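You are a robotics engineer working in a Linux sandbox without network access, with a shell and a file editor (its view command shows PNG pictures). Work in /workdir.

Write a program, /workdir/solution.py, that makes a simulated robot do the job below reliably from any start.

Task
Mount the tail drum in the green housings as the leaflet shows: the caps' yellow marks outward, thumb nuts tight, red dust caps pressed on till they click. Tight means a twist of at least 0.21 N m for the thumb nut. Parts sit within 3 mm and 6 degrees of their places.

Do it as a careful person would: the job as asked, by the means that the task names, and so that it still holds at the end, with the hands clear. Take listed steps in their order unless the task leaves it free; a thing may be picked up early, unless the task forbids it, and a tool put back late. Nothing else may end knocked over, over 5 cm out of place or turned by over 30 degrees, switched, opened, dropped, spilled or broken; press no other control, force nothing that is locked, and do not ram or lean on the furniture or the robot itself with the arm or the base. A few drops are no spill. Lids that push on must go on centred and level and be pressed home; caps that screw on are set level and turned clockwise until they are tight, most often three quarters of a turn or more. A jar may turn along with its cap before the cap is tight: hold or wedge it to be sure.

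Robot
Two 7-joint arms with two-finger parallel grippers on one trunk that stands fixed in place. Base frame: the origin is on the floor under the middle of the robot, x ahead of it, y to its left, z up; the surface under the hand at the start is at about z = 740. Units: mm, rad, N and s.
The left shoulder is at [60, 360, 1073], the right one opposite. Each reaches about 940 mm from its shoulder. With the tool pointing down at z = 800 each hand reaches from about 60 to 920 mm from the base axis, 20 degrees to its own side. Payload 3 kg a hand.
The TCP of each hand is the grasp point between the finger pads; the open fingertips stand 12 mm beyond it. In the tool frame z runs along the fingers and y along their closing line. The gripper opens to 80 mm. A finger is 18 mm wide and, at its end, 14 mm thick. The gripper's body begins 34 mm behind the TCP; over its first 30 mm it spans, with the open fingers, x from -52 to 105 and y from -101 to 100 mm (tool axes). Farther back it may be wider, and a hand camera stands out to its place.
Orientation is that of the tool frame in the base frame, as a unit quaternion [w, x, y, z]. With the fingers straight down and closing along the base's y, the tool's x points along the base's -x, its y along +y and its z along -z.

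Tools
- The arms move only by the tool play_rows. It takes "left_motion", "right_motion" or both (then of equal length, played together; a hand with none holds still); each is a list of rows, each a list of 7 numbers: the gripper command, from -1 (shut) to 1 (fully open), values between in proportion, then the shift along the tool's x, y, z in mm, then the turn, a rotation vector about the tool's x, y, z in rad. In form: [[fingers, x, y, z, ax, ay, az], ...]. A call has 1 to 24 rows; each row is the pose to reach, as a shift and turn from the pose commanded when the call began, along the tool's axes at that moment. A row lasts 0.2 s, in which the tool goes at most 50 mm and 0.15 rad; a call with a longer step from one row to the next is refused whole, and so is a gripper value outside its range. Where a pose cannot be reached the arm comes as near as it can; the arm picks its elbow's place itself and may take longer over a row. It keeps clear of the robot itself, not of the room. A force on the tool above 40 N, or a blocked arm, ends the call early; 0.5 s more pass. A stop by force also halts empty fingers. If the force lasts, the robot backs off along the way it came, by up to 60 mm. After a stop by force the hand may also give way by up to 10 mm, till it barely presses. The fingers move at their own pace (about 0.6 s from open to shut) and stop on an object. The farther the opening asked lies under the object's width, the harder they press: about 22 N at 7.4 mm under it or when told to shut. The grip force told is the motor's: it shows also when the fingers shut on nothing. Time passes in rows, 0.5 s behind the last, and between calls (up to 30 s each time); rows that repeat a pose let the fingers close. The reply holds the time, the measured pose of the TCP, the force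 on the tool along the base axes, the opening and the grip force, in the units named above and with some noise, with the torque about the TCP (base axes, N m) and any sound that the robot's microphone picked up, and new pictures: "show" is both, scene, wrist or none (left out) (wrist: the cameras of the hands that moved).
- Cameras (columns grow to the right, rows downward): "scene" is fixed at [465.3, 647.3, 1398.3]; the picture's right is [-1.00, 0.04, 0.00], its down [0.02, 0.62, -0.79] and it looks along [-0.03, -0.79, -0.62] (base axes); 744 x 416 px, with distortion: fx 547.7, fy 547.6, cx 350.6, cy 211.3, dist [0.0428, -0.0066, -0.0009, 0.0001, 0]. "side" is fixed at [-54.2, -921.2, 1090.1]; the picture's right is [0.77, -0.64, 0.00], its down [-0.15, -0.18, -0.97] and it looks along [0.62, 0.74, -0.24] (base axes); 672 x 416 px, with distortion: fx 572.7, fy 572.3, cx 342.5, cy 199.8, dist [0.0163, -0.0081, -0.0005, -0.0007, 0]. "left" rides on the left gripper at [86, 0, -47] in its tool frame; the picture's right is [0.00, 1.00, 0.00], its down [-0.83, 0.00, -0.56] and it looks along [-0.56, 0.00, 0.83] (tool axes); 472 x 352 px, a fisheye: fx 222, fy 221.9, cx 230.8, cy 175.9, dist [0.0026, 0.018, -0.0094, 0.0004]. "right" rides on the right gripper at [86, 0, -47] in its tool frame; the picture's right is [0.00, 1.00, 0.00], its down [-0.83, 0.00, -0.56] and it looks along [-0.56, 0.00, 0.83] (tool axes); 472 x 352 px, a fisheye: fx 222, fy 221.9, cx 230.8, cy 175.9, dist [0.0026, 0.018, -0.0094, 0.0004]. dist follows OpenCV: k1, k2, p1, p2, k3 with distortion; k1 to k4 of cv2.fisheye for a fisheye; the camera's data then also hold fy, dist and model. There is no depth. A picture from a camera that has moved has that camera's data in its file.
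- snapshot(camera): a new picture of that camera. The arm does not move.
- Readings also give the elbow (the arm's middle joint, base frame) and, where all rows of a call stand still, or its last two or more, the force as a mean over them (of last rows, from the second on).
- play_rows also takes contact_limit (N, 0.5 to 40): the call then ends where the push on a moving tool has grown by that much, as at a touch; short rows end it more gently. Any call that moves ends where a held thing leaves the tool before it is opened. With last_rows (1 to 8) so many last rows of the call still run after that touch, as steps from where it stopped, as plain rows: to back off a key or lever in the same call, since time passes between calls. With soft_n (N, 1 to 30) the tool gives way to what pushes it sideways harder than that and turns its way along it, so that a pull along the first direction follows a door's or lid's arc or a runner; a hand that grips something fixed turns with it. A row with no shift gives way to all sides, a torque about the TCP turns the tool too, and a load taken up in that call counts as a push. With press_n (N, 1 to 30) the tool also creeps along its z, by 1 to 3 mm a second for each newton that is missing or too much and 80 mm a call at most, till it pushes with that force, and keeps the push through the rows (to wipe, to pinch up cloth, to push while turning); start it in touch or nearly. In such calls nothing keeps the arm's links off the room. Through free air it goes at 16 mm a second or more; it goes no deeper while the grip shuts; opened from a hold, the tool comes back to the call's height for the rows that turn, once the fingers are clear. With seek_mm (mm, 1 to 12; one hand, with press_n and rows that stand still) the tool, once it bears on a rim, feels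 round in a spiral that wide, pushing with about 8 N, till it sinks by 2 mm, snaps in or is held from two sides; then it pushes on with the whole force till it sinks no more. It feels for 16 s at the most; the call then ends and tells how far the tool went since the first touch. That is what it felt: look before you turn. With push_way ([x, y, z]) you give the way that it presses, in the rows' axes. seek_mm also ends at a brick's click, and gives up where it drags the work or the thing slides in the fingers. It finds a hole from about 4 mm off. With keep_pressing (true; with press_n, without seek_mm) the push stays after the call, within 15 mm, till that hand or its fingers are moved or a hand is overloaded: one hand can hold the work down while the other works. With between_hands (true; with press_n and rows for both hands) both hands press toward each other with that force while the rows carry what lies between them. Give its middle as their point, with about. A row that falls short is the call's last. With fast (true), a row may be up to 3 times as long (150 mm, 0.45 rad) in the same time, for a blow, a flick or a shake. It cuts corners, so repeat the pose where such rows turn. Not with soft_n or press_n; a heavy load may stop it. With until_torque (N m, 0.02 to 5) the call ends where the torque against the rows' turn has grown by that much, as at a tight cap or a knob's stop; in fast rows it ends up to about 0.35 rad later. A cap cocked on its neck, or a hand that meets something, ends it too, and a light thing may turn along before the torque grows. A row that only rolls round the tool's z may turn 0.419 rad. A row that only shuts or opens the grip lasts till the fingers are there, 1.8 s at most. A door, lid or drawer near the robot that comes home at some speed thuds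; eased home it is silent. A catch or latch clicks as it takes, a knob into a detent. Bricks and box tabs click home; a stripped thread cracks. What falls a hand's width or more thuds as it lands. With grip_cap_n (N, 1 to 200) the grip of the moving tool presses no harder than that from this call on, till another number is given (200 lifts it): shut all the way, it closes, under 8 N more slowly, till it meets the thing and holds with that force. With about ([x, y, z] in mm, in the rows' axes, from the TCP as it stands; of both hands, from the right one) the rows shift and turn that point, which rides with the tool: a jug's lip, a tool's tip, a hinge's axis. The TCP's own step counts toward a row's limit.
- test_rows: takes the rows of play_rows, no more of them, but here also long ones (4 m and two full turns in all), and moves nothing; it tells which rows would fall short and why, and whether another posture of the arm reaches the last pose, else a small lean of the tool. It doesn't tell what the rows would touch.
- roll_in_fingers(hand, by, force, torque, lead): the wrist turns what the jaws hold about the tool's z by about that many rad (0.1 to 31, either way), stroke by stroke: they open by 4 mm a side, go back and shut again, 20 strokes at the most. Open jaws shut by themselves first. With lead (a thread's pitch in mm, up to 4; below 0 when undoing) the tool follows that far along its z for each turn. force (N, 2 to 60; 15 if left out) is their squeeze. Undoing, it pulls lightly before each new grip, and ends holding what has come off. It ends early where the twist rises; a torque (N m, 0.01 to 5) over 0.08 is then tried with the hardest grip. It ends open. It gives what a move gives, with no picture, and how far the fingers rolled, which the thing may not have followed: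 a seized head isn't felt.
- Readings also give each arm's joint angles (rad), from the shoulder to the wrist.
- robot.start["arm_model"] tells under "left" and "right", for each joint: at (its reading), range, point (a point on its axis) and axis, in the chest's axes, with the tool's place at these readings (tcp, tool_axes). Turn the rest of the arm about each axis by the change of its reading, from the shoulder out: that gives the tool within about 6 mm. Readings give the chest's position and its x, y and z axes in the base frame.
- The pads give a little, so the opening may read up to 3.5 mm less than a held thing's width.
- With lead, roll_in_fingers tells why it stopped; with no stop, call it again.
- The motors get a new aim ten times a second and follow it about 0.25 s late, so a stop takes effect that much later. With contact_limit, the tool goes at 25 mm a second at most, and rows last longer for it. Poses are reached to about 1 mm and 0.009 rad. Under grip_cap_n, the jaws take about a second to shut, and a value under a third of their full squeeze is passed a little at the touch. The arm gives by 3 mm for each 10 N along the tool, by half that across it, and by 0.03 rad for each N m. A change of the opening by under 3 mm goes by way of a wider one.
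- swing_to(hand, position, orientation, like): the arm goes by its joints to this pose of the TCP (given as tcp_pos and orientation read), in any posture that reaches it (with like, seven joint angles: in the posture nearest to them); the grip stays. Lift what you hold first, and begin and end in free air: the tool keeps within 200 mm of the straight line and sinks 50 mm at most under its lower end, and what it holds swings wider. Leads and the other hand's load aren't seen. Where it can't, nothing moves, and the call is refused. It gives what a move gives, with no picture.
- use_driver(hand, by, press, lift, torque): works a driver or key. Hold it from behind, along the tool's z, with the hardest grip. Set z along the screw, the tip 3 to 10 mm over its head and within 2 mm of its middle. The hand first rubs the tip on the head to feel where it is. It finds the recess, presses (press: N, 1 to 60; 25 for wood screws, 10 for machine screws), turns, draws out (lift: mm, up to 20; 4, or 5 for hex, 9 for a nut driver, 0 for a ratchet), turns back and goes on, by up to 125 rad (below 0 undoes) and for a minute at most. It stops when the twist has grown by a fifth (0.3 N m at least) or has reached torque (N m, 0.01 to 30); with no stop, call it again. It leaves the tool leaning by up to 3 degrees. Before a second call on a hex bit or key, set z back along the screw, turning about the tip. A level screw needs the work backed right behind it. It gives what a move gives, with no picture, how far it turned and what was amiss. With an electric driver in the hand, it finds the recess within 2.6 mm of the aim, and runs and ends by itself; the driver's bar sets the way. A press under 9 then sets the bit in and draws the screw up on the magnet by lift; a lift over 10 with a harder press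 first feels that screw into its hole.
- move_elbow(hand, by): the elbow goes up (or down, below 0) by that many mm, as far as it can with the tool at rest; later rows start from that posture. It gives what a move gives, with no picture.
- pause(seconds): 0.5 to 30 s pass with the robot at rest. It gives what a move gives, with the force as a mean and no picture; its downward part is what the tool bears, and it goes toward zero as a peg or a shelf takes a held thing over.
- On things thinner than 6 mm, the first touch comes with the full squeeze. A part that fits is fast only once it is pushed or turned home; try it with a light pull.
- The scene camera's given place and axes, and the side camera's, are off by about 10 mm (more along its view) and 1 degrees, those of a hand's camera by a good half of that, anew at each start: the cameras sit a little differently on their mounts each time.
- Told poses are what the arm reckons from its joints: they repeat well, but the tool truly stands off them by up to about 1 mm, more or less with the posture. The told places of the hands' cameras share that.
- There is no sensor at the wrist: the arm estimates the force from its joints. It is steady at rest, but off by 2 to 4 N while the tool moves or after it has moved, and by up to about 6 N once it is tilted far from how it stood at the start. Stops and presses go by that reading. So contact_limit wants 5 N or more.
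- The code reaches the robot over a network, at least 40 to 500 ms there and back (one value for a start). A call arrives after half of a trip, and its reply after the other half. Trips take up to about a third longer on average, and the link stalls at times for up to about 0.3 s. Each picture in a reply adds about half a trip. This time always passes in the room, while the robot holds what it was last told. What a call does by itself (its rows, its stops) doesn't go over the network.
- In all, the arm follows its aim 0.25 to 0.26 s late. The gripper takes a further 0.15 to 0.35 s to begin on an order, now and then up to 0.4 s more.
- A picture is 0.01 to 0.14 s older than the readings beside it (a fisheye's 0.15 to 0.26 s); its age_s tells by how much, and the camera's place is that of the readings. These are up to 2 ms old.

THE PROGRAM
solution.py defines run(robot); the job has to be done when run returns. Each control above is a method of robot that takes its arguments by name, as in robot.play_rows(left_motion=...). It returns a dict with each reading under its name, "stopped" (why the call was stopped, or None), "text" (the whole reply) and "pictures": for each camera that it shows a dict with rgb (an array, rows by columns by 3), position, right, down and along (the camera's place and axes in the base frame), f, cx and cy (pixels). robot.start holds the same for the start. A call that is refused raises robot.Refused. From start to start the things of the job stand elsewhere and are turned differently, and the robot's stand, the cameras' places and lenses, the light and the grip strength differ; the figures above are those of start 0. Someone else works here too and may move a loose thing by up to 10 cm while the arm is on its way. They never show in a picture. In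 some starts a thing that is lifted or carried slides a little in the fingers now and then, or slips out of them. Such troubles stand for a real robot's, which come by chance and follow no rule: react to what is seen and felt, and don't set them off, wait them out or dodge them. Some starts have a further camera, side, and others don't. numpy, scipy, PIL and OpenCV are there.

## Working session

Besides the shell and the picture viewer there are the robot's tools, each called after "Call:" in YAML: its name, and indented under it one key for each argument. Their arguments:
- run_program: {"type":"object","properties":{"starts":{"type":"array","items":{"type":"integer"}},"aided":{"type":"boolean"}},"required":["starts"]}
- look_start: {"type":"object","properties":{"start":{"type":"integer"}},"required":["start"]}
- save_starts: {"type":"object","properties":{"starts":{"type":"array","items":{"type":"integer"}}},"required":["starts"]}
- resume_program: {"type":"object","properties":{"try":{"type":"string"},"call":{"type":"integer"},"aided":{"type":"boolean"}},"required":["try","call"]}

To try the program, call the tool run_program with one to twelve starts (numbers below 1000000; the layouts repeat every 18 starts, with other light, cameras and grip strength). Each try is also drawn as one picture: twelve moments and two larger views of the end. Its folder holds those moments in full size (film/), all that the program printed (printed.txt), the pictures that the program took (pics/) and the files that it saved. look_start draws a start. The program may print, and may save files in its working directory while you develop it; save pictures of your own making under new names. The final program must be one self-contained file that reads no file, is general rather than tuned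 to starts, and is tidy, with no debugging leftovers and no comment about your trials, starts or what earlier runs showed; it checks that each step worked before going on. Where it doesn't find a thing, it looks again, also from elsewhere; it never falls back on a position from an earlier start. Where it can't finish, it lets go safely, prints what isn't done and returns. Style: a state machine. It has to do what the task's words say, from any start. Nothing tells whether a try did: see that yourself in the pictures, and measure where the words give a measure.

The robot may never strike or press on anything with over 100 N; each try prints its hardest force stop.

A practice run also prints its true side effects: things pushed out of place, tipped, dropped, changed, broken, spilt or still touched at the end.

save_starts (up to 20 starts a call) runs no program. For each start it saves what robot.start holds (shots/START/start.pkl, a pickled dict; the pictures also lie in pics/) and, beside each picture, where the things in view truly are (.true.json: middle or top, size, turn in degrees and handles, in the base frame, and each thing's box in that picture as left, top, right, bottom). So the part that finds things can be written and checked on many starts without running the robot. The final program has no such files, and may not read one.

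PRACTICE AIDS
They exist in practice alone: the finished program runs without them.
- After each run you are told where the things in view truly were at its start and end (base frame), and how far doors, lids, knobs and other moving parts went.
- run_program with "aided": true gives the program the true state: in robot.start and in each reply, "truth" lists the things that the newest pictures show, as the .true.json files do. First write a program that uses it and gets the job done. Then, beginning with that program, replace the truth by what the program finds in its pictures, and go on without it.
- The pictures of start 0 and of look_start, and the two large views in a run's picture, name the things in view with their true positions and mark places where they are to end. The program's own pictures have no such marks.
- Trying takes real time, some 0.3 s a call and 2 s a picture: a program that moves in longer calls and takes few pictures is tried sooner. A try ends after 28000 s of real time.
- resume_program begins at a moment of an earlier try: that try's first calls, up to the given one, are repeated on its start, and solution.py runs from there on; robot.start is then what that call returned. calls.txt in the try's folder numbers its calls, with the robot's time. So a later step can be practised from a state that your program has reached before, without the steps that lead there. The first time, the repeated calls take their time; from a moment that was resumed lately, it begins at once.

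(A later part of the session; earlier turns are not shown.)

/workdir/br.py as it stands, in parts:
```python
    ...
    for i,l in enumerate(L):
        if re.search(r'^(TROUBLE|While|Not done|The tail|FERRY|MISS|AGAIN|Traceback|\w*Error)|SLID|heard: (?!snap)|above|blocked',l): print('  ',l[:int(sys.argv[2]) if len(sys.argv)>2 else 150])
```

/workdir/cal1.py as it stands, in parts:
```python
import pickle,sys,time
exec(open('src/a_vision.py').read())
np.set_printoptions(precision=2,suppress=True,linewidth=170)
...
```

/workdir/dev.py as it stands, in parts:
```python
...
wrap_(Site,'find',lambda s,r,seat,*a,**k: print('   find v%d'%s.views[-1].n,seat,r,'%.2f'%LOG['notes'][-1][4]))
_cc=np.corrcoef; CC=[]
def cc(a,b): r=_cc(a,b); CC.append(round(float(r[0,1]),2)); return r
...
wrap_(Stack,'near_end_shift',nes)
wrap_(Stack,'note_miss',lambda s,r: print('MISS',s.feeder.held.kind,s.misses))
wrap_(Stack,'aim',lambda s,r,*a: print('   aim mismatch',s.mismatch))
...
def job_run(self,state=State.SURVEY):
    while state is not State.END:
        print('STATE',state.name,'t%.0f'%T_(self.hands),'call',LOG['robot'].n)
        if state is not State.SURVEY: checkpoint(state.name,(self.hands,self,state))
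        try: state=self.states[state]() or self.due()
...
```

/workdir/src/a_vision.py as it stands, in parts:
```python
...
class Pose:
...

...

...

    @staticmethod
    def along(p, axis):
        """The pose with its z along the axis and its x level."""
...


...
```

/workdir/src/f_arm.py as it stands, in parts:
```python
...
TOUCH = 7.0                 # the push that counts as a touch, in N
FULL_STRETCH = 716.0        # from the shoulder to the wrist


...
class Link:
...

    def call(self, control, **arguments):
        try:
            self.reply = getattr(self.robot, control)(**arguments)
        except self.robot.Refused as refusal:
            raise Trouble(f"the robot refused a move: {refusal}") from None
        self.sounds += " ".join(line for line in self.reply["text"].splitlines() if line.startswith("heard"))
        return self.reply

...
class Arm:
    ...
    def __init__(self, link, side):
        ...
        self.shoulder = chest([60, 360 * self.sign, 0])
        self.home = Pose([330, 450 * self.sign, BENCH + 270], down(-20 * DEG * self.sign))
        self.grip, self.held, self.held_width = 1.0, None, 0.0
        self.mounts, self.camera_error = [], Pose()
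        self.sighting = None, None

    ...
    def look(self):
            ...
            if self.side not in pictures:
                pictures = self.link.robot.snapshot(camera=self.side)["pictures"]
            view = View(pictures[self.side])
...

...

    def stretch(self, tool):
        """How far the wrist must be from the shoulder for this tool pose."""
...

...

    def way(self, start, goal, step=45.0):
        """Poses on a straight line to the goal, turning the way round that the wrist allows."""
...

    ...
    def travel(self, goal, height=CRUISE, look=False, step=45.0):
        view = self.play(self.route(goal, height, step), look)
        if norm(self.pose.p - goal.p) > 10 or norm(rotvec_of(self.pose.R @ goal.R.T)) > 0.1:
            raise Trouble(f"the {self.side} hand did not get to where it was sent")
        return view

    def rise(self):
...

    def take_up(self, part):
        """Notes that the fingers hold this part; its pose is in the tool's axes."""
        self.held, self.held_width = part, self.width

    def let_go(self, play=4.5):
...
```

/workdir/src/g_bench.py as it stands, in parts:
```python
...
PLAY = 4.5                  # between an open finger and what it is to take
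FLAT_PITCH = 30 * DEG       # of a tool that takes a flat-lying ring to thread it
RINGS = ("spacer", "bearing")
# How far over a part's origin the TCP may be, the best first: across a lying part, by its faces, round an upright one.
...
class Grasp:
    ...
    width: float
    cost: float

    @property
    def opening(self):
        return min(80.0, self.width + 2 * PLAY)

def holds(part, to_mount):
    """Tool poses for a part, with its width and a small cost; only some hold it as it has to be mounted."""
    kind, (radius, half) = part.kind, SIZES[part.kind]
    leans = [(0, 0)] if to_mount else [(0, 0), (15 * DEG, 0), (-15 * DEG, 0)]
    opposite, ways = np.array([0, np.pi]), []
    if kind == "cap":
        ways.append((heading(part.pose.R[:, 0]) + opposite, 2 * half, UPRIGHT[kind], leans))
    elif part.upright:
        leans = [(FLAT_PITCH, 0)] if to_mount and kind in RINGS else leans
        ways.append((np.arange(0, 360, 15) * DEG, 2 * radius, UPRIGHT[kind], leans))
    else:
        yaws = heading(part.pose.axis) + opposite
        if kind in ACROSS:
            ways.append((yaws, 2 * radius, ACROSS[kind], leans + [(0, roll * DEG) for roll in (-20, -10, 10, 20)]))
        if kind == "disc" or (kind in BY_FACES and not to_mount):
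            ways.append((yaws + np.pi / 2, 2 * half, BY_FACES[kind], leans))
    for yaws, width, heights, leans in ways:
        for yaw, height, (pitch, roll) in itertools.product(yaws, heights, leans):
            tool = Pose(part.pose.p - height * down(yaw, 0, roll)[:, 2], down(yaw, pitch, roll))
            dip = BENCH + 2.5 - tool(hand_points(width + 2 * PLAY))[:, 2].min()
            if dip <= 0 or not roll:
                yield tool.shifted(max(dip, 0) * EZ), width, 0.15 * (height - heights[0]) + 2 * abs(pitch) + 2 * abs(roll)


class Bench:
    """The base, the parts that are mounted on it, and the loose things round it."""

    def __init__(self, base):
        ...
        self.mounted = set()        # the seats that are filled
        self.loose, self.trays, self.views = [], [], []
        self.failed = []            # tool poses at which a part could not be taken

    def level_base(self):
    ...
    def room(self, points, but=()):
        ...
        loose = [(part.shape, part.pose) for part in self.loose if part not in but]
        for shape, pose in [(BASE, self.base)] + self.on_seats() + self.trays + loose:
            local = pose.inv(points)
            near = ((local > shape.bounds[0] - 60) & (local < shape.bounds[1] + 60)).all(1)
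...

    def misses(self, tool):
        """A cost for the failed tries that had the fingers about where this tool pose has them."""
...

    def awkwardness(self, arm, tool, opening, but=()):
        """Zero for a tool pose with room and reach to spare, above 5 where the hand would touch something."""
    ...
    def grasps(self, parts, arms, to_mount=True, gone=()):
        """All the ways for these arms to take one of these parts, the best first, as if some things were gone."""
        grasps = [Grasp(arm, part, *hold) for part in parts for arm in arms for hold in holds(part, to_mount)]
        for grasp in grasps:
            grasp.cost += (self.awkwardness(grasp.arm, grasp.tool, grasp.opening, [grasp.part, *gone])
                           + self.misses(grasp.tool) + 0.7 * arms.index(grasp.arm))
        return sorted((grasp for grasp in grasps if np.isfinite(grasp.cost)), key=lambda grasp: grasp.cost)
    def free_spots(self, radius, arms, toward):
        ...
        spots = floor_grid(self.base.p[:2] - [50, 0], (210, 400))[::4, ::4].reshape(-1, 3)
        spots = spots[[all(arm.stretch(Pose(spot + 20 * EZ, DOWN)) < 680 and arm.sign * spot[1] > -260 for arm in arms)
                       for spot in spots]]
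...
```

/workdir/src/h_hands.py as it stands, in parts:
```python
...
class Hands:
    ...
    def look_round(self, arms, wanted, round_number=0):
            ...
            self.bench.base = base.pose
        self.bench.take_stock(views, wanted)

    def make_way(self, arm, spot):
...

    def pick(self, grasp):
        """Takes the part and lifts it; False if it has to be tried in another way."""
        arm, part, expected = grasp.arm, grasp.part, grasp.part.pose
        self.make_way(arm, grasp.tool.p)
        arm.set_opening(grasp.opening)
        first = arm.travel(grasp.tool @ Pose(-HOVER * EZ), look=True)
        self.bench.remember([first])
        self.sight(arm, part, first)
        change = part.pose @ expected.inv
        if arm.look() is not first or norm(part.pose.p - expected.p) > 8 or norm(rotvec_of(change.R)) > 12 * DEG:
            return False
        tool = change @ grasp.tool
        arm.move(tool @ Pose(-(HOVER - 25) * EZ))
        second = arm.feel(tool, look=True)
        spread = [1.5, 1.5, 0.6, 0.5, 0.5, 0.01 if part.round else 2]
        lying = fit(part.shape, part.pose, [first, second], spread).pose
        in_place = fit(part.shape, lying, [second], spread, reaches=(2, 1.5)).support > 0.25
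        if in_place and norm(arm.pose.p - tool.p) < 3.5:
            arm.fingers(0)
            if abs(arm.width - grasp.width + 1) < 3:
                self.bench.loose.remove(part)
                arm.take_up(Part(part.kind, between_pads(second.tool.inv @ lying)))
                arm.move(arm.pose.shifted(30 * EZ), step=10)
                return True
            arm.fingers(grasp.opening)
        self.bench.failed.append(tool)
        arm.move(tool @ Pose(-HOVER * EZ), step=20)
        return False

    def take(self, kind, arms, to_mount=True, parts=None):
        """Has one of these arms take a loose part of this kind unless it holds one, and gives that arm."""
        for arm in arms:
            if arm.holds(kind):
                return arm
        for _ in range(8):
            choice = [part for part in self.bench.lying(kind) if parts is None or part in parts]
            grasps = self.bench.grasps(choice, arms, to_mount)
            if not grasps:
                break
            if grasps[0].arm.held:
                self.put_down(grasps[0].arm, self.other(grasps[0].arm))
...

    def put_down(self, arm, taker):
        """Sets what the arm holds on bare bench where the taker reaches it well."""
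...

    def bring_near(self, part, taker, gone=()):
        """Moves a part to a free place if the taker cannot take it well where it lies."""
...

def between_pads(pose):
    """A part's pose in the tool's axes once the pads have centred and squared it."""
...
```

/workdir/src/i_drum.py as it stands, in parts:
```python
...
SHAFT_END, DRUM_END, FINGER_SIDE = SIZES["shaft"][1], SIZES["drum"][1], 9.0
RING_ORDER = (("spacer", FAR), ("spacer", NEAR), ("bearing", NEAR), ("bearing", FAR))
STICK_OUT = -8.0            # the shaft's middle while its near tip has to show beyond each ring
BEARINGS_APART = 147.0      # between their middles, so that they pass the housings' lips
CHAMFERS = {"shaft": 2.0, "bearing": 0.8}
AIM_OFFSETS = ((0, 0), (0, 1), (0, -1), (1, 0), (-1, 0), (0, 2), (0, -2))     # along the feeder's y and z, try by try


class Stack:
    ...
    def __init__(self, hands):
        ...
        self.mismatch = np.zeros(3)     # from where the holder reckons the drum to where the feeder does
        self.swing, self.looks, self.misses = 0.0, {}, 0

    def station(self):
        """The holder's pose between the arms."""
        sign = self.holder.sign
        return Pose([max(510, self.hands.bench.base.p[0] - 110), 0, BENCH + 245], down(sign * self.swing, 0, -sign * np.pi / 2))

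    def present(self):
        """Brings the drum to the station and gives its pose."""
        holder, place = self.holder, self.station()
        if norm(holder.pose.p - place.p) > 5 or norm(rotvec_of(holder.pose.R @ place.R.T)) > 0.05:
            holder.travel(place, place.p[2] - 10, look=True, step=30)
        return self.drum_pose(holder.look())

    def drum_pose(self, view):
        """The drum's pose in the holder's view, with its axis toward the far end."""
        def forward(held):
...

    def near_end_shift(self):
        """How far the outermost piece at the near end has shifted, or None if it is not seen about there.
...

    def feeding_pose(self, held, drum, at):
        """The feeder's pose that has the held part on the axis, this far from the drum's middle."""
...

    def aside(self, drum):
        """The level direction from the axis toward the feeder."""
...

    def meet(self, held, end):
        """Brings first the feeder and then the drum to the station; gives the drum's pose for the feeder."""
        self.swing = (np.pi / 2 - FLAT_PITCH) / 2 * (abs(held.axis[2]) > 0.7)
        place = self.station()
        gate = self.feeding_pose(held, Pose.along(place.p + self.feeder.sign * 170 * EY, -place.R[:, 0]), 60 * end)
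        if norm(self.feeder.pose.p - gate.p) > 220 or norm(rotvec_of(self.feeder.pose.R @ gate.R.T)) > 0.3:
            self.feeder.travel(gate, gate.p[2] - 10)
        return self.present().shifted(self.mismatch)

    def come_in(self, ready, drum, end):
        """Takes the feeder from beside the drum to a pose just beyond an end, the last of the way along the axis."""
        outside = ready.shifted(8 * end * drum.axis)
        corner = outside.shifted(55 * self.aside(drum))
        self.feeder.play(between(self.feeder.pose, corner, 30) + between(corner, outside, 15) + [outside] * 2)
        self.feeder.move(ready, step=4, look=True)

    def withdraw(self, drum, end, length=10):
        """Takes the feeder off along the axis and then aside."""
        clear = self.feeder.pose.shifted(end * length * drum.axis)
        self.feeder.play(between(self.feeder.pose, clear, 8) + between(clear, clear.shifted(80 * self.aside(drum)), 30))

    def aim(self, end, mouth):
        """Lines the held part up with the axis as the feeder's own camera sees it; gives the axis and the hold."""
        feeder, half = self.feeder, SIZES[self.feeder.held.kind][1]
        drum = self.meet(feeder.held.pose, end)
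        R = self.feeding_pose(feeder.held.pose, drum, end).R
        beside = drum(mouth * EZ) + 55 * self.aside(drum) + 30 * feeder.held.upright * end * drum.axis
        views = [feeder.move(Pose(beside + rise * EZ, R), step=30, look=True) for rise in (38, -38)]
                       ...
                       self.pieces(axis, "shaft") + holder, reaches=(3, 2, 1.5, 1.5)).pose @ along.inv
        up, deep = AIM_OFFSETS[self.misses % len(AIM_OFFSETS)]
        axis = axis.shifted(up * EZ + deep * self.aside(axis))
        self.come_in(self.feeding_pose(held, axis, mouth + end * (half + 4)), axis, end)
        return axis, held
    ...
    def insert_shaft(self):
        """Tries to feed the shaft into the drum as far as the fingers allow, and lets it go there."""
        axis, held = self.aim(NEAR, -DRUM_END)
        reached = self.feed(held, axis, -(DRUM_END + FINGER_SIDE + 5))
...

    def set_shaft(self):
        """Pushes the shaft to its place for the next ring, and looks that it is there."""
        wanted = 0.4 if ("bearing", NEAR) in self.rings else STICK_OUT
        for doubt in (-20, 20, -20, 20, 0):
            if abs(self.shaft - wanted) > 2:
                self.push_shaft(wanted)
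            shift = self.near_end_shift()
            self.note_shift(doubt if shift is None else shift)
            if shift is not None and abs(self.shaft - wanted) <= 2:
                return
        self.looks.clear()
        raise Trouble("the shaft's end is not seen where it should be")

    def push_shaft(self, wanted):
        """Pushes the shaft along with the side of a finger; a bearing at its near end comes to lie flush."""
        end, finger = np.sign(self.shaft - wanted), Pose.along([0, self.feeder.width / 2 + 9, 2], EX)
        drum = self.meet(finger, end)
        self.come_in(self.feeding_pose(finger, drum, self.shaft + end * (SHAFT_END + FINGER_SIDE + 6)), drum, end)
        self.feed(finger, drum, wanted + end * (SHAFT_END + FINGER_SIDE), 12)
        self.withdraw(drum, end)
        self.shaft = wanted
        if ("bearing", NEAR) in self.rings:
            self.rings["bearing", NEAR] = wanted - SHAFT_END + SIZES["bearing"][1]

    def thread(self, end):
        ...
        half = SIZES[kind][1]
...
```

View /workdir/v/a.png

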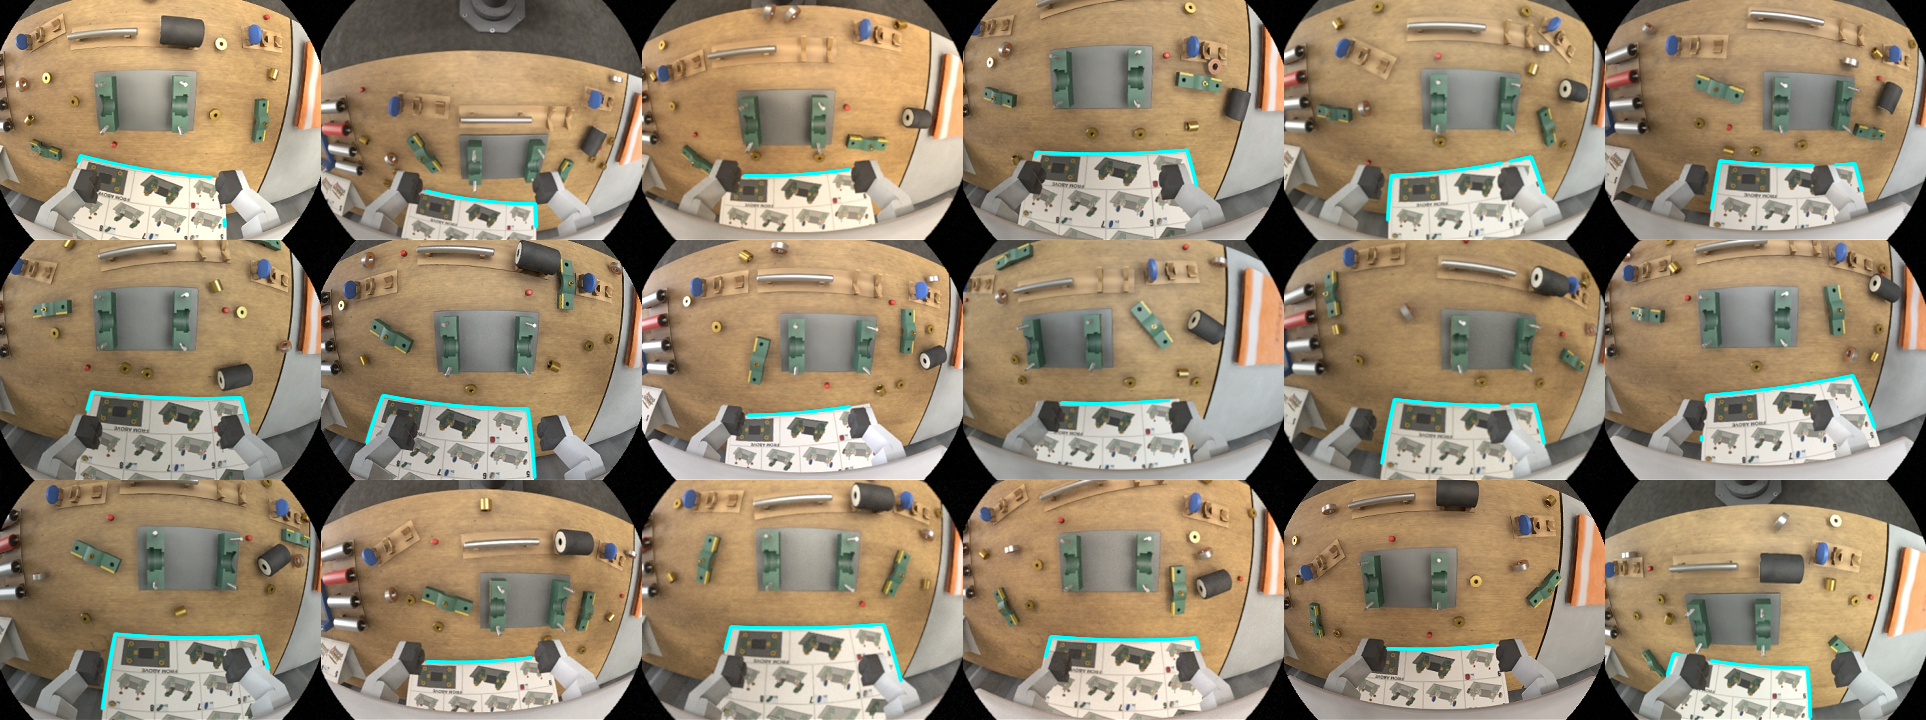

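```bash
cd /workdir; cat > e1.py <<'E'
from ed import *
# ---- reach
rep('f_arm.py','FULL_STRETCH = 716.0        # from the shoulder to the wrist\n','FULL_STRETCH, CRAMPED = 716.0, 178.0    # the limits of the way from the shoulder to the wrist\n')
rep('f_arm.py','Pose([330, 450 * self.sign','Pose([380, 450 * self.sign')
cut('f_arm.py','    def stretch(self, tool):','    def way(self','''    def wrist(self, tool):
        """Where the wrist must be for this tool pose, as seen from the shoulder."""
        flange = tool([0, 0, -207]) - self.shoulder
        return flange - 88 * unit(flange - flange @ tool.axis * tool.axis)

    def stretch(self, tool):
        return norm(self.wrist(tool))

    def elbow_room(self, tool):
        return norm(self.wrist(tool)[:2])

    def reaches(self, tool):
        return self.stretch(tool) < FULL_STRETCH and self.elbow_room(tool) > CRAMPED and abs(self.spare_yaw(tool)) < 155 * DEG

    def nearest(self, tool):
        """This tool pose, drawn toward the shoulder or away from it until it is within easy reach."""
        outward = 5 * unit((tool.p - self.shoulder) * [1, 1, 0])
        while self.stretch(tool) > FULL_STRETCH - 20:
            tool = tool.shifted(-outward)
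        while self.elbow_room(tool) < CRAMPED + 50:
            tool = tool.shifted(outward)
        return tool

''')
rep('f_arm.py','self.grip, self.held, self.held_width = 1.0, None, 0.0\n','self.grip, self.held, self.held_width, self.ready_to_mount = 1.0, None, 0.0, False\n')
rep('f_arm.py','''    def take_up(self, part):
        """Notes that the fingers hold this part; its pose is in the tool's axes."""
        self.held, self.held_width = part, self.width
''','''    def take_up(self, part, to_mount):
        """Notes that the fingers hold this part; its pose is in the tool's axes."""
        self.held, self.held_width, self.ready_to_mount = part, self.width, to_mount
''')
rep('f_arm.py','''        if norm(self.pose.p - goal.p) > 10 or norm(rotvec_of(self.pose.R @ goal.R.T)) > 0.1:
            raise Trouble(f"the {self.side} hand did not get to where it was sent")
        return view
''','''        if not self.pose.near(goal, 10, 6):
            raise Trouble(f"the {self.side} hand did not get to where it was sent")
        return view

    def can_travel(self, goal):
        """Whether the robot finds the way to the goal clear of its joints' ends and of itself."""
        path = self.route(goal)
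        rows = self.rows(self.pose, path[::-(len(path) // 24 + 1)][::-1])
        return self.link.ask("test_rows", **{f"{self.side}_motion": rows})["every row is in reach"]
''')
rep('f_arm.py','''    def call(self, control, **arguments):
        try:
            self.reply = getattr(self.robot, control)(**arguments)
        except self.robot.Refused as refusal:
            raise Trouble(f"the robot refused a move: {refusal}") from None
''','''    def ask(self, control, **arguments):
        try:
            return getattr(self.robot, control)(**arguments)
        except self.robot.Refused as refusal:
            raise Trouble(f"the robot refused a call: {refusal}") from None

    def call(self, control, **arguments):
        self.reply = self.ask(control, **arguments)
''')
rep('f_arm.py','self.link.robot.snapshot(camera=self.side)','self.link.ask("snapshot", camera=self.side)')
rep('a_vision.py','''    @staticmethod
    def along(''','''    def near(self, other, millimetres, degrees):
        return norm(self.p - other.p) < millimetres and norm(rotvec_of(self.R @ other.R.T)) < degrees * DEG

    @staticmethod
    def along(''')
# ---- bench
rep('g_bench.py','FLAT_PITCH = 30 * DEG       # of a tool that takes a flat-lying ring to thread it\n','')
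rep('g_bench.py','''    cost: float

''','''    cost: float
    to_mount: bool

''')
cut('g_bench.py','def holds(part, to_mount):','class Bench:','''def holds(part, to_mount):
    """Tool poses for a part, with its width and a small cost; only some hold it as it has to be mounted."""
    kind, (radius, half) = part.kind, SIZES[part.kind]
    pitches = [(0, 0)] + [(pitch * DEG, 0) for pitch in (-22, -12, 12, 22)]
    leans, opposite, ways = pitches[:1] if to_mount else pitches, np.array([0, np.pi]), []
    if kind == "cap":
        ways.append((heading(part.pose.R[:, 0]) + opposite, 2 * half, UPRIGHT[kind], leans))
    elif part.upright:
        ways.append((np.arange(0, 360, 15) * DEG, 2 * radius, UPRIGHT[kind], leans))
    else:
        yaws = heading(part.pose.axis) + opposite
        if kind in ACROSS:
            ways.append((yaws, 2 * radius, ACROSS[kind], leans + [(0, roll * DEG) for roll in (-20, -10, 10, 20)]))
        if kind == "disc" or (kind in BY_FACES and not to_mount):
            ways.append((yaws + np.pi / 2, 2 * half, BY_FACES[kind], pitches))
    for yaws, width, heights, leans in ways:
        for yaw, height, (pitch, roll) in itertools.product(yaws, heights, leans):
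            R = down(yaw, pitch, roll)
            tool = Pose(part.pose.p - height * (R if kind == "disc" else down(yaw, 0, roll))[:, 2], R)
            dip = BENCH + 2.5 - tool(hand_points(width + 2 * PLAY))[:, 2].min()
            if dip <= 0 or not roll:
                cost = 0.15 * (height - heights[0]) + 2 * abs(pitch) + 2 * abs(roll) + max(dip - 8, 0)
                yield tool.shifted(max(dip, 0) * EZ), width, cost


''')
rep('g_bench.py','''        self.loose, self.trays, self.views = [], [], []
        self.failed = []            # tool poses at which a part could not be taken
''','''        self.loose, self.trays, self.views, self.leaflet = [], [], [], None
        self.failed = []            # arms and tool poses with which a part could not be taken
''')
rep('g_bench.py','''        for shape, pose in [(BASE, self.base)] + self.on_seats() + self.trays + loose:
''','''        fixed = [(BASE, self.base)] + [(LEAFLET, self.leaflet)] * bool(self.leaflet)
        for shape, pose in fixed + self.on_seats() + self.trays + loose:
''')
cut('g_bench.py','    def misses(self, tool):','    def awkwardness(','''    def misses(self, arm, tool):
        """A cost for the failed tries that had this hand about where this tool pose has it."""
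        return sum(2.5 * (other.near(tool, 20, 8) + other.near(tool, 20, 35)) for who, other in self.failed if who is arm)

    @staticmethod
    def strain(arm, tool):
        """A cost for a tool pose near an end of the arm's reach or its wrist's range, or far on the other side."""
        poses = [tool, tool @ Pose(-HOVER * EZ)]
        if not all(map(arm.reaches, poses)):
            return np.inf
        return (3 * ramp(max(map(arm.stretch, poses)), 670, FULL_STRETCH) + 3 * ramp(min(map(arm.elbow_room, poses)), 220, CRAMPED)
                + (arm.spare_yaw(tool) / 2) ** 2 + 5 * ramp(-arm.sign * poses[1].p[1], 180, 330))

''')
rep('g_bench.py','Grasp(arm, part, *hold)','Grasp(arm, part, *hold, to_mount)')
rep('g_bench.py','self.misses(grasp.tool)','self.misses(grasp.arm, grasp.tool)')
rep('g_bench.py','all(arm.stretch(Pose(spot + 20 * EZ, DOWN)) < 680 and arm.sign * spot[1] > -260 for arm in arms)','all(250 < arm.stretch(Pose(spot + 20 * EZ, DOWN)) < 680 and arm.sign * spot[1] > -260 for arm in arms)')
# ---- hands
rep('h_hands.py','''        self.bench.take_stock(views, wanted)
''','''        self.bench.leaflet = find_leaflet(views, self.bench.base) or self.bench.leaflet
        self.bench.take_stock(views, wanted)
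''')
cut('h_hands.py','    def pick(self, grasp):','    def put_down(','''    def pick(self, grasp):
        """Takes the part and lifts it; False if it has to be tried in another way."""
        arm, part, expected = grasp.arm, grasp.part, grasp.part.pose
        self.make_way(arm, grasp.tool.p)
        arm.set_opening(grasp.opening)
        if not arm.can_travel(grasp.tool @ Pose(-HOVER * EZ)):
            self.bench.failed.append((arm, grasp.tool))
            return False
        first = arm.travel(grasp.tool @ Pose(-HOVER * EZ), look=True)
        self.bench.remember([first])
        self.sight(arm, part, first)
        change = part.pose @ expected.inv
        if arm.look() is not first or not part.pose.near(expected, 8, 12):
            return False
        tool = change @ grasp.tool
        arm.move(tool @ Pose(-(HOVER - 5) * EZ))
        second = arm.feel(tool, look=True)
        spread = [1.5, 1.5, 0.6, 0.5, 0.5, 0.01 if part.round else 2]
        lying = fit(part.shape, part.pose, [first, second], spread).pose
        in_place = fit(part.shape, lying, [second], spread, reaches=(2, 1.5)).support > 0.25
        if in_place and norm(arm.pose.p - tool.p) < 3.5:
            arm.fingers(0)
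            if abs(arm.width - grasp.width + 1) < 3:
                self.bench.loose.remove(part)
                arm.take_up(Part(part.kind, between_pads(second.tool.inv @ lying)), grasp.to_mount)
                arm.move(arm.pose.shifted(30 * EZ), step=10)
                return True
            arm.fingers(grasp.opening)
        self.bench.failed.append((arm, tool))
        arm.move(tool @ Pose(-HOVER * EZ), step=20)
        return False

    def best_grasp(self, kind, parts, takers, gone=()):
        """A grasp to mount one of these parts, or else one to move it if it lies badly for the takers."""
        grasps = self.bench.grasps(parts, takers, gone=gone)[:1]
        if not grasps or grasps[0].cost > AWKWARD:
            free = [arm for arm in self.arms if not arm.held]
            grasps += self.bench.grasps(parts, free, to_mount=False)[:1]
        if not grasps:
            raise Trouble(f"no {kind} is seen within reach")
        return min(grasps, key=lambda grasp: grasp.cost - 2 * grasp.to_mount)

    def bring_near(self, part, taker, gone):
        """Moves a part to a free place if the taker cannot take it well where it lies once some things are gone."""
        for _ in range(6):
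            grasp = self.best_grasp(part.kind, [part], [taker], gone)
            if grasp.to_mount:
                return
            if self.pick(grasp):
                self.put_down(grasp.arm, taker)
                return
        raise Trouble(f"a {part.kind} could not be moved")

    def fetch(self, kind, takers, suits=lambda part: True):
        """Has one of these arms take a part of this kind as it has to be mounted, and gives that arm."""
        for _ in range(10):
            for arm in self.arms:
                if arm.holds(kind) and arm in takers and arm.ready_to_mount:
                    return arm
                if arm.held and not (arm.holds("drum") and arm.ready_to_mount):
                    self.put_down(arm, takers[0])
            self.pick(self.best_grasp(kind, list(filter(suits, self.bench.lying(kind))), takers))
        raise Trouble(f"no {kind} could be taken")

''')
cut('h_hands.py','''    def bring_near(self, part, taker, gone=()):''','def between_pads','\n')
# ---- stack
rep('i_drum.py','(("spacer", FAR), ("spacer", NEAR), ("bearing", NEAR), ("bearing", FAR))','[(kind, end) for kind in RINGS for end in (NEAR, FAR)]')
rep('i_drum.py','BEARINGS_APART = 147.0','BEARINGS_APART = 146.0')
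rep('i_drum.py','self.swing, self.looks, self.misses = 0.0, {}, 0','self.end_on, self.misses = False, 0')
cut('i_drum.py','    def station(self):','    def drum_pose(','''    def station(self):
        """The holder's pose between the arms; for a ring that is held flat it turns the far end toward the feeder."""
        sign = self.holder.sign
        R = down(-sign * 100 * DEG) if self.end_on else down(0, 0, -sign * np.pi / 2)
        return Pose([max(510, self.hands.bench.base.p[0] - 110), 0, BENCH + 245], R)

    def present(self):
        """Brings the drum to the station and gives its pose."""
        holder, place = self.holder, self.station()
        if not holder.pose.near(place, 5, 3):
            holder.travel(place, place.p[2] - 10, look=True, step=30)
        return self.drum_pose(holder.look())

''')
cut('i_drum.py','    def near_end_shift(self):','    def feeding_pose(','''    def strip(self, radius, places):
        """The holder's picture of a cylinder round the axis, a row for each of these places along it."""
        view = self.holder.look()
        drum = self.drum_pose(view)
        arc = np.array([radius * level(heading(drum.inv(view.pose.p)) + angle) for angle in np.linspace(-55, 55, 25) * DEG])
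        return sample(view.opponent, view.project(drum(arc + places[:, None, None] * EZ)))

    def near_end_shift(self):
        """How far the chamfer of the outermost piece at the near end is off its place, or None if it is not seen."""
        kind = "bearing" if ("bearing", NEAR) in self.rings else "shaft"
        radius, half = SIZES[kind]
        shifts = np.arange(4.5, -5, -0.25)
        strip = self.strip(radius, self.rings.get(("bearing", NEAR), self.shaft) - half + CHAMFERS[kind] + shifts)
        change = np.linalg.norm(np.roll(strip, -1, 0) - np.roll(strip, 1, 0), axis=-1).mean(1) / (strip[..., 0].mean(1) + 40)
        edges = shifts[(change == ndimage.maximum_filter1d(change, 5)) & (change > 0.05) & (np.abs(shifts) < 3.1)]
        return edges[0] if len(edges) else None

    def near_tip(self, margin=0.0):
        """The brightness round the shaft's near tip; beyond a bearing it takes in the room that the tip would enter."""
        beyond = 3.5 if ("bearing", NEAR) in self.rings else -0.5
        places = self.shaft - SHAFT_END + np.arange(3.5 + margin, -beyond - margin - 0.1, -0.25)
        return self.strip(SIZES["shaft"][0], places)[..., 0]

    def tip_stayed(self, before):
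        now = self.near_tip(1.5)
        return max(likeness(before, now[k:k + len(before)]) for k in range(len(now) - len(before) + 1)) > 0.7

''')
cut('i_drum.py','    def aside(self, drum):','    def aim(','''    def meet(self, held, end):
        """Brings first the feeder and then the drum to the station; gives the drum's pose for the feeder."""
        self.end_on = abs(held.axis[2]) > 0.7
        place = self.station()
        gate = self.feeding_pose(held, Pose.along(place.p, -place.R[:, 0]), 60 * end) @ Pose(-170 * EZ)
        if not self.feeder.pose.near(gate, 220, 20):
            self.feeder.travel(gate, gate.p[2] - 10)
        return self.present().shifted(self.mismatch)

    def come_in(self, ready, drum, end):
        """Takes the feeder from beside the drum to a pose just beyond an end, the last of the way along the axis."""
        outside = ready.shifted(8 * end * drum.axis)
        corner = outside @ Pose(-55 * EZ)
        self.feeder.play(between(self.feeder.pose, corner, 30) + between(corner, outside, 15) + [outside] * 2)
        self.feeder.move(ready, step=4, look=True)

    def withdraw(self, drum, end, length=10):
        """Takes the feeder off along the axis and then back."""
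        clear = self.feeder.pose.shifted(end * length * drum.axis)
        self.feeder.play(between(self.feeder.pose, clear, 8) + between(clear, clear @ Pose(-80 * EZ), 30))

''')
rep('i_drum.py','''    def aim(self, end, mouth):''','''    def aim(self, drum, end, mouth):''')
rep('i_drum.py','''        drum = self.meet(feeder.held.pose, end)
        R =''','''        R =''')
rep('i_drum.py','drum(mouth * EZ) + 55 * self.aside(drum) + 30 * feeder.held.upright * end * drum.axis','drum(mouth * EZ) - 55 * R[:, 2]')
rep('i_drum.py','''        up, deep = AIM_OFFSETS[self.misses % len(AIM_OFFSETS)]
        axis = axis.shifted(up * EZ + deep * self.aside(axis))
''','''        axis = axis @ Pose([*AIM_OFFSETS[self.misses % len(AIM_OFFSETS)], 0])
''')
rep('i_drum.py','''AIM_OFFSETS = ((0, 0), (0, 1), (0, -1), (1, 0), (-1, 0), (0, 2), (0, -2))     # along the feeder's y and z, try by try
''','''AIM_OFFSETS = ((0, 0), (-1.2, 0), (1.2, 0), (0, 1.2), (0, -1.2), (-2.4, 0), (2.4, 0))   # level and upright, try by try


def likeness(a, b):
    """1 for two equal pictures, 0 for two that have nothing in common."""
    return 1 - np.mean((a - b) ** 2) / (a.var() + b.var() + (a.mean() - b.mean()) ** 2 + 20)
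''')
rep('i_drum.py','self.aim(NEAR, -DRUM_END)','self.aim(self.meet(self.feeder.held.pose, NEAR), NEAR, -DRUM_END)')
cut('i_drum.py','    def set_shaft(self):',None,'''    def set_shaft(self):
        """Pushes the shaft to its place for the next ring, and looks that it is there."""
        flush = ("bearing", NEAR) in self.rings
        wanted = 0.0 if flush else STICK_OUT
        for doubt in (-20, 20, -20, 20, 0):
            if abs(self.shaft - wanted) > 2:
                self.push_shaft(wanted)
            shift = self.near_end_shift()
            if shift is None:
                self.shaft += doubt
            elif flush:
                self.rings["bearing", NEAR] += shift
                return
            else:
                self.shaft += shift
                if abs(self.shaft - wanted) <= 2:
                    return
        raise Trouble("the shaft's end is not seen where it should be")

    def push_shaft(self, wanted):
        """Pushes the shaft along with the edge of a fingertip; a bearing at its near end comes to lie flush."""
        if self.feeder.held and self.feeder.held.upright:
            self.hands.put_down(self.feeder, self.feeder)
        end = np.sign(self.shaft - wanted)
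        edge = Pose.along([end * FINGER_SIDE, self.feeder.width / 2 + 9, 11], end * EX + 0.14 * EZ)
        drum = self.meet(edge, end)
        self.come_in(self.feeding_pose(edge, drum, self.shaft + end * (SHAFT_END + 6)), drum, end)
        self.feed(edge, drum, wanted + end * SHAFT_END, 12)
        self.withdraw(drum, end)
        self.shaft = wanted
        if ("bearing", NEAR) in self.rings:
            self.rings["bearing", NEAR] = wanted - SHAFT_END + SIZES["bearing"][1]

    def thread(self, end):
        """Tries to thread the ring that the feeder holds onto this end, and lets it go if it has passed."""
        kind, tip = self.feeder.held.kind, self.shaft + end * SHAFT_END
        half = SIZES[kind][1]
        if kind == "spacer":
            at = end * (DRUM_END + half + 0.5)
        else:
            at = tip + half + 5 if end == NEAR else self.rings["bearing", NEAR] + BEARINGS_APART
        drum = self.meet(self.feeder.held.pose, end)
        before = self.near_tip()
        axis, held = self.aim(drum, end, tip)
        reached = self.feed(held, axis, at)
        depth = end * (tip - reached) + half
        if depth < half + 2 or not self.tip_stayed(before):
            self.withdraw(axis, end, depth + 6)
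            self.shaft -= end * max(depth, 3)
            self.note_miss()
            return
        self.misses = 0
        self.feeder.let_go()
        self.withdraw(axis, end)
        self.rings[kind, end] = reached
''')
rep('k_job.py','self.hands.take("shaft", [self.stack.feeder])','self.hands.fetch("shaft", [self.stack.feeder])')
rep('k_job.py','self.hands.take(kind, [stack.feeder])','self.hands.fetch(kind, [stack.feeder], lambda part: end == FAR or not part.upright)')
rep('j_mount.py','near = norm((arm.pose.p - goal.p)[:2]) < 20 and norm(rotvec_of(arm.pose.R @ goal.R.T)) < 0.2','near = arm.pose.near(goal.shifted((arm.pose.p - goal.p)[2] * EZ), 20, 12)')
s=open('dev.py').read()
a=s.index('_cc=np.corrcoef'); b=s.index("wrap_(Stack,'note_miss'")
s=s[:a]+'''_lk=likeness; CC=[]
def likeness(a,b): r=_lk(a,b); CC.append(r); return r
wrap_(Stack,'near_end_shift',lambda s,r: print('   near v%d'%s.holder.look().n,r,'shaft %.1f'%s.shaft))
def ts(s,r,b): print('   tip v%d'%s.holder.look().n,r,'%.2f@%d'%(max(CC),np.argmax(CC)-6)); CC.clear()
wrap_(Stack,'tip_stayed',ts)
wrap_(Arm,'can_travel',lambda s,r,g: r or print('UNREACHABLE',s.side,g.p,LOG['asked'][:200]))
wrap_(Link,'ask',lambda s,r,*a,**k: LOG.__setitem__('asked',r.get('text','')))
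'''+s[b:]
s=s.replace("'call',LOG['robot'].n)\n        if","'call',LOG['robot'].n,'j',[[round(x,1) for x in a.reading('joint angles')[:3]] for a in self.hands.arms])\n        if")
open('dev.py','w').write(s)
E
python e1.py; sed -i "s/UNREACH|//; s/FERRY|MISS/FERRY|UNREACH|MISS/" br.py
cat > s2.py <<'E'
from dv import *; load(globals()); exec(open('/workdir/dv2.py').read())
import re
def drum_of(L,V,i):
    n=[n for n in L['notes'] if n[0]=='drum' and n[1]==[i]][0]; p=Pose(*n[2]); a=p.axis*np.sign(-(p.axis@V[i].tool.R[:,0])); return Pose.along(p.p,a)
def strip(v,drum,radius,zs,span=55):
    arc=np.array([radius*level(heading(drum.inv(v.pose.p))+a) for a in np.linspace(-span,span,25)*DEG])
    return sample(v.opponent,v.project(drum(arc+zs[:,None,None]*EZ)))[...,0]
for run in ('021_start0','021_start3','021_start5','021_start8'):
    L,V=loadrun(run); txt=open(f'runs/{run}/printed.txt').read()
    N={int(a):float(c) for a,b,c in re.findall(r'near v(\d+) (\S+) shaft (\S+)',txt)}
    out=[]; lastN=None
    def score(r,i,c,beyond):
        S=lambda i,m: strip(V[i],drum_of(L,V,i),8,c-78+np.arange(3.5+m,-beyond-m-.1,-.25))
        a,b=S(r,0),S(i,1.5); return max(likeness(a,b[k:k+len(a)]) for k in range(13))
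    for i,c in N.items():
        if V[i-1].side=='left' and V[i-2].side=='right' and V[i-1].call+2==V[i].call:
            r=i-5
            if V[r].side!='left': continue
            out.append('%s%d:%.2f'%('B' if c>-3 else 'a',i,score(r,i,c,3.5 if c>-3 else -.5)))
            if c<-3: lastN=i
            else: out[-1]+='/%.2f'%score(r,lastN,c,3.5)
    print(run,' '.join(out))
E
python s2.py
```

```text
021_start0 a45:1.00 a57:0.97 a66:0.99 a72:0.94 a78:0.92 a84:0.93 a90:0.50 a98:0.98 a104:0.91 a110:0.89 a116:0.93 a122:0.95 B133:0.99/0.21 B139:0.96/0.26 B145:0.97/0.27 B151:0.99/0.25 B157:0.96/0.25 B163:0.96/0.29 B171:0.59/0.53 B177:0.92/0.23 B185:0.55/0.50 B191:0.98/0.19
021_start3 a51:1.00 a66:0.96 a75:0.94 a81:0.94 a87:0.92 a93:0.94 a99:0.93 a105:0.93 a111:0.95 a117:0.90 a123:0.96 a129:0.94 a135:0.93 a141:0.95 a147:0.90 a153:0.93 a159:0.93 a165:0.90 a171:0.93 a177:0.83 a183:0.95 a189:0.93
021_start5 a48:0.98 a92:0.98 a101:0.97 a107:0.95 a113:0.97 a119:0.95 a125:0.95 a131:0.97 a137:0.97 a143:0.90 a149:0.90 a155:0.96 a161:0.94 a167:0.89 a173:0.96 a179:0.97 a185:0.90 a191:0.97 a197:0.97 a203:0.94 a209:0.97 a215:0.97 B226:0.99/0.49 B232:0.97/0.51 B238:0.96/0.55 B244:0.99/0.52 B250:0.99/0.54 B256:0.95/0.57 B262:0.98/0.44 B268:0.97/0.56 B274:1.00/0.50 B280:1.00/0.56
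021_start8 a51:0.98 a60:1.00 a69:0.91 a75:0.97 a81:0.97 a87:0.96 a93:0.98 a99:0.97 a105:0.97 a111:0.91 a117:0.91 a123:0.97 B146:0.99/0.37 B152:0.99/0.32 B158:0.93/0.31 B164:0.99/0.30 B170:0.99/0.32 B176:0.99/0.32 B182:1.00/0.30 B188:0.98/0.36 B194:0.99/0.33 B200:0.99/0.30
```

```bash
cd /workdir; ls; wc -l src/*.py; cat build.py
```

```text
ba0.py
base0.py
br.py
build.py
cal1.py
dev.py
dv.py
dv2.py
e1.py
ed.py
exp0.py
exp1.py
exp2.py
exp3.py
exp4.py
exp5.py
exp6.py
hook.py
lay.py
lay2.py
m1.py
m2.py
m3.py
m4.py
m5.py
m6.py
m7.py
mont.py
ortho.py
pics
plan.py
q.py
runs
s1.py
s2.py
s3.py
sh.py
shots
showlog.py
solution.py
src
src_bak1
src_bak2
src_bak3
start0
td.py
td.sh
tg.py
v
vis0.py
  203 src/a_vision.py
  183 src/b_shapes.py
   76 src/c_parts.py
   88 src/d_calib.py
  214 src/e_find.py
  244 src/f_arm.py
  174 src/g_bench.py
  202 src/h_hands.py
  214 src/i_drum.py
  262 src/j_mount.py
  197 src/k_job.py
 2057 total
import glob,sys
# build.py [extra dev files...]  -> solution.py ; 'final' leaves the dev hooks out
args=sys.argv[1:]
upto='z'
if args and len(args[0])==1: upto=args.pop(0)
s=''.join(open(f).read() for f in sorted(glob.glob('/workdir/src/*.py')) if f.split('/')[-1][0]<=upto)
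for a in args: s+='\n\n'+open(a).read()
open('/workdir/solution.py','w').write(s); compile(s,'solution.py','exec'); print(len(s.splitlines()),'lines')
```

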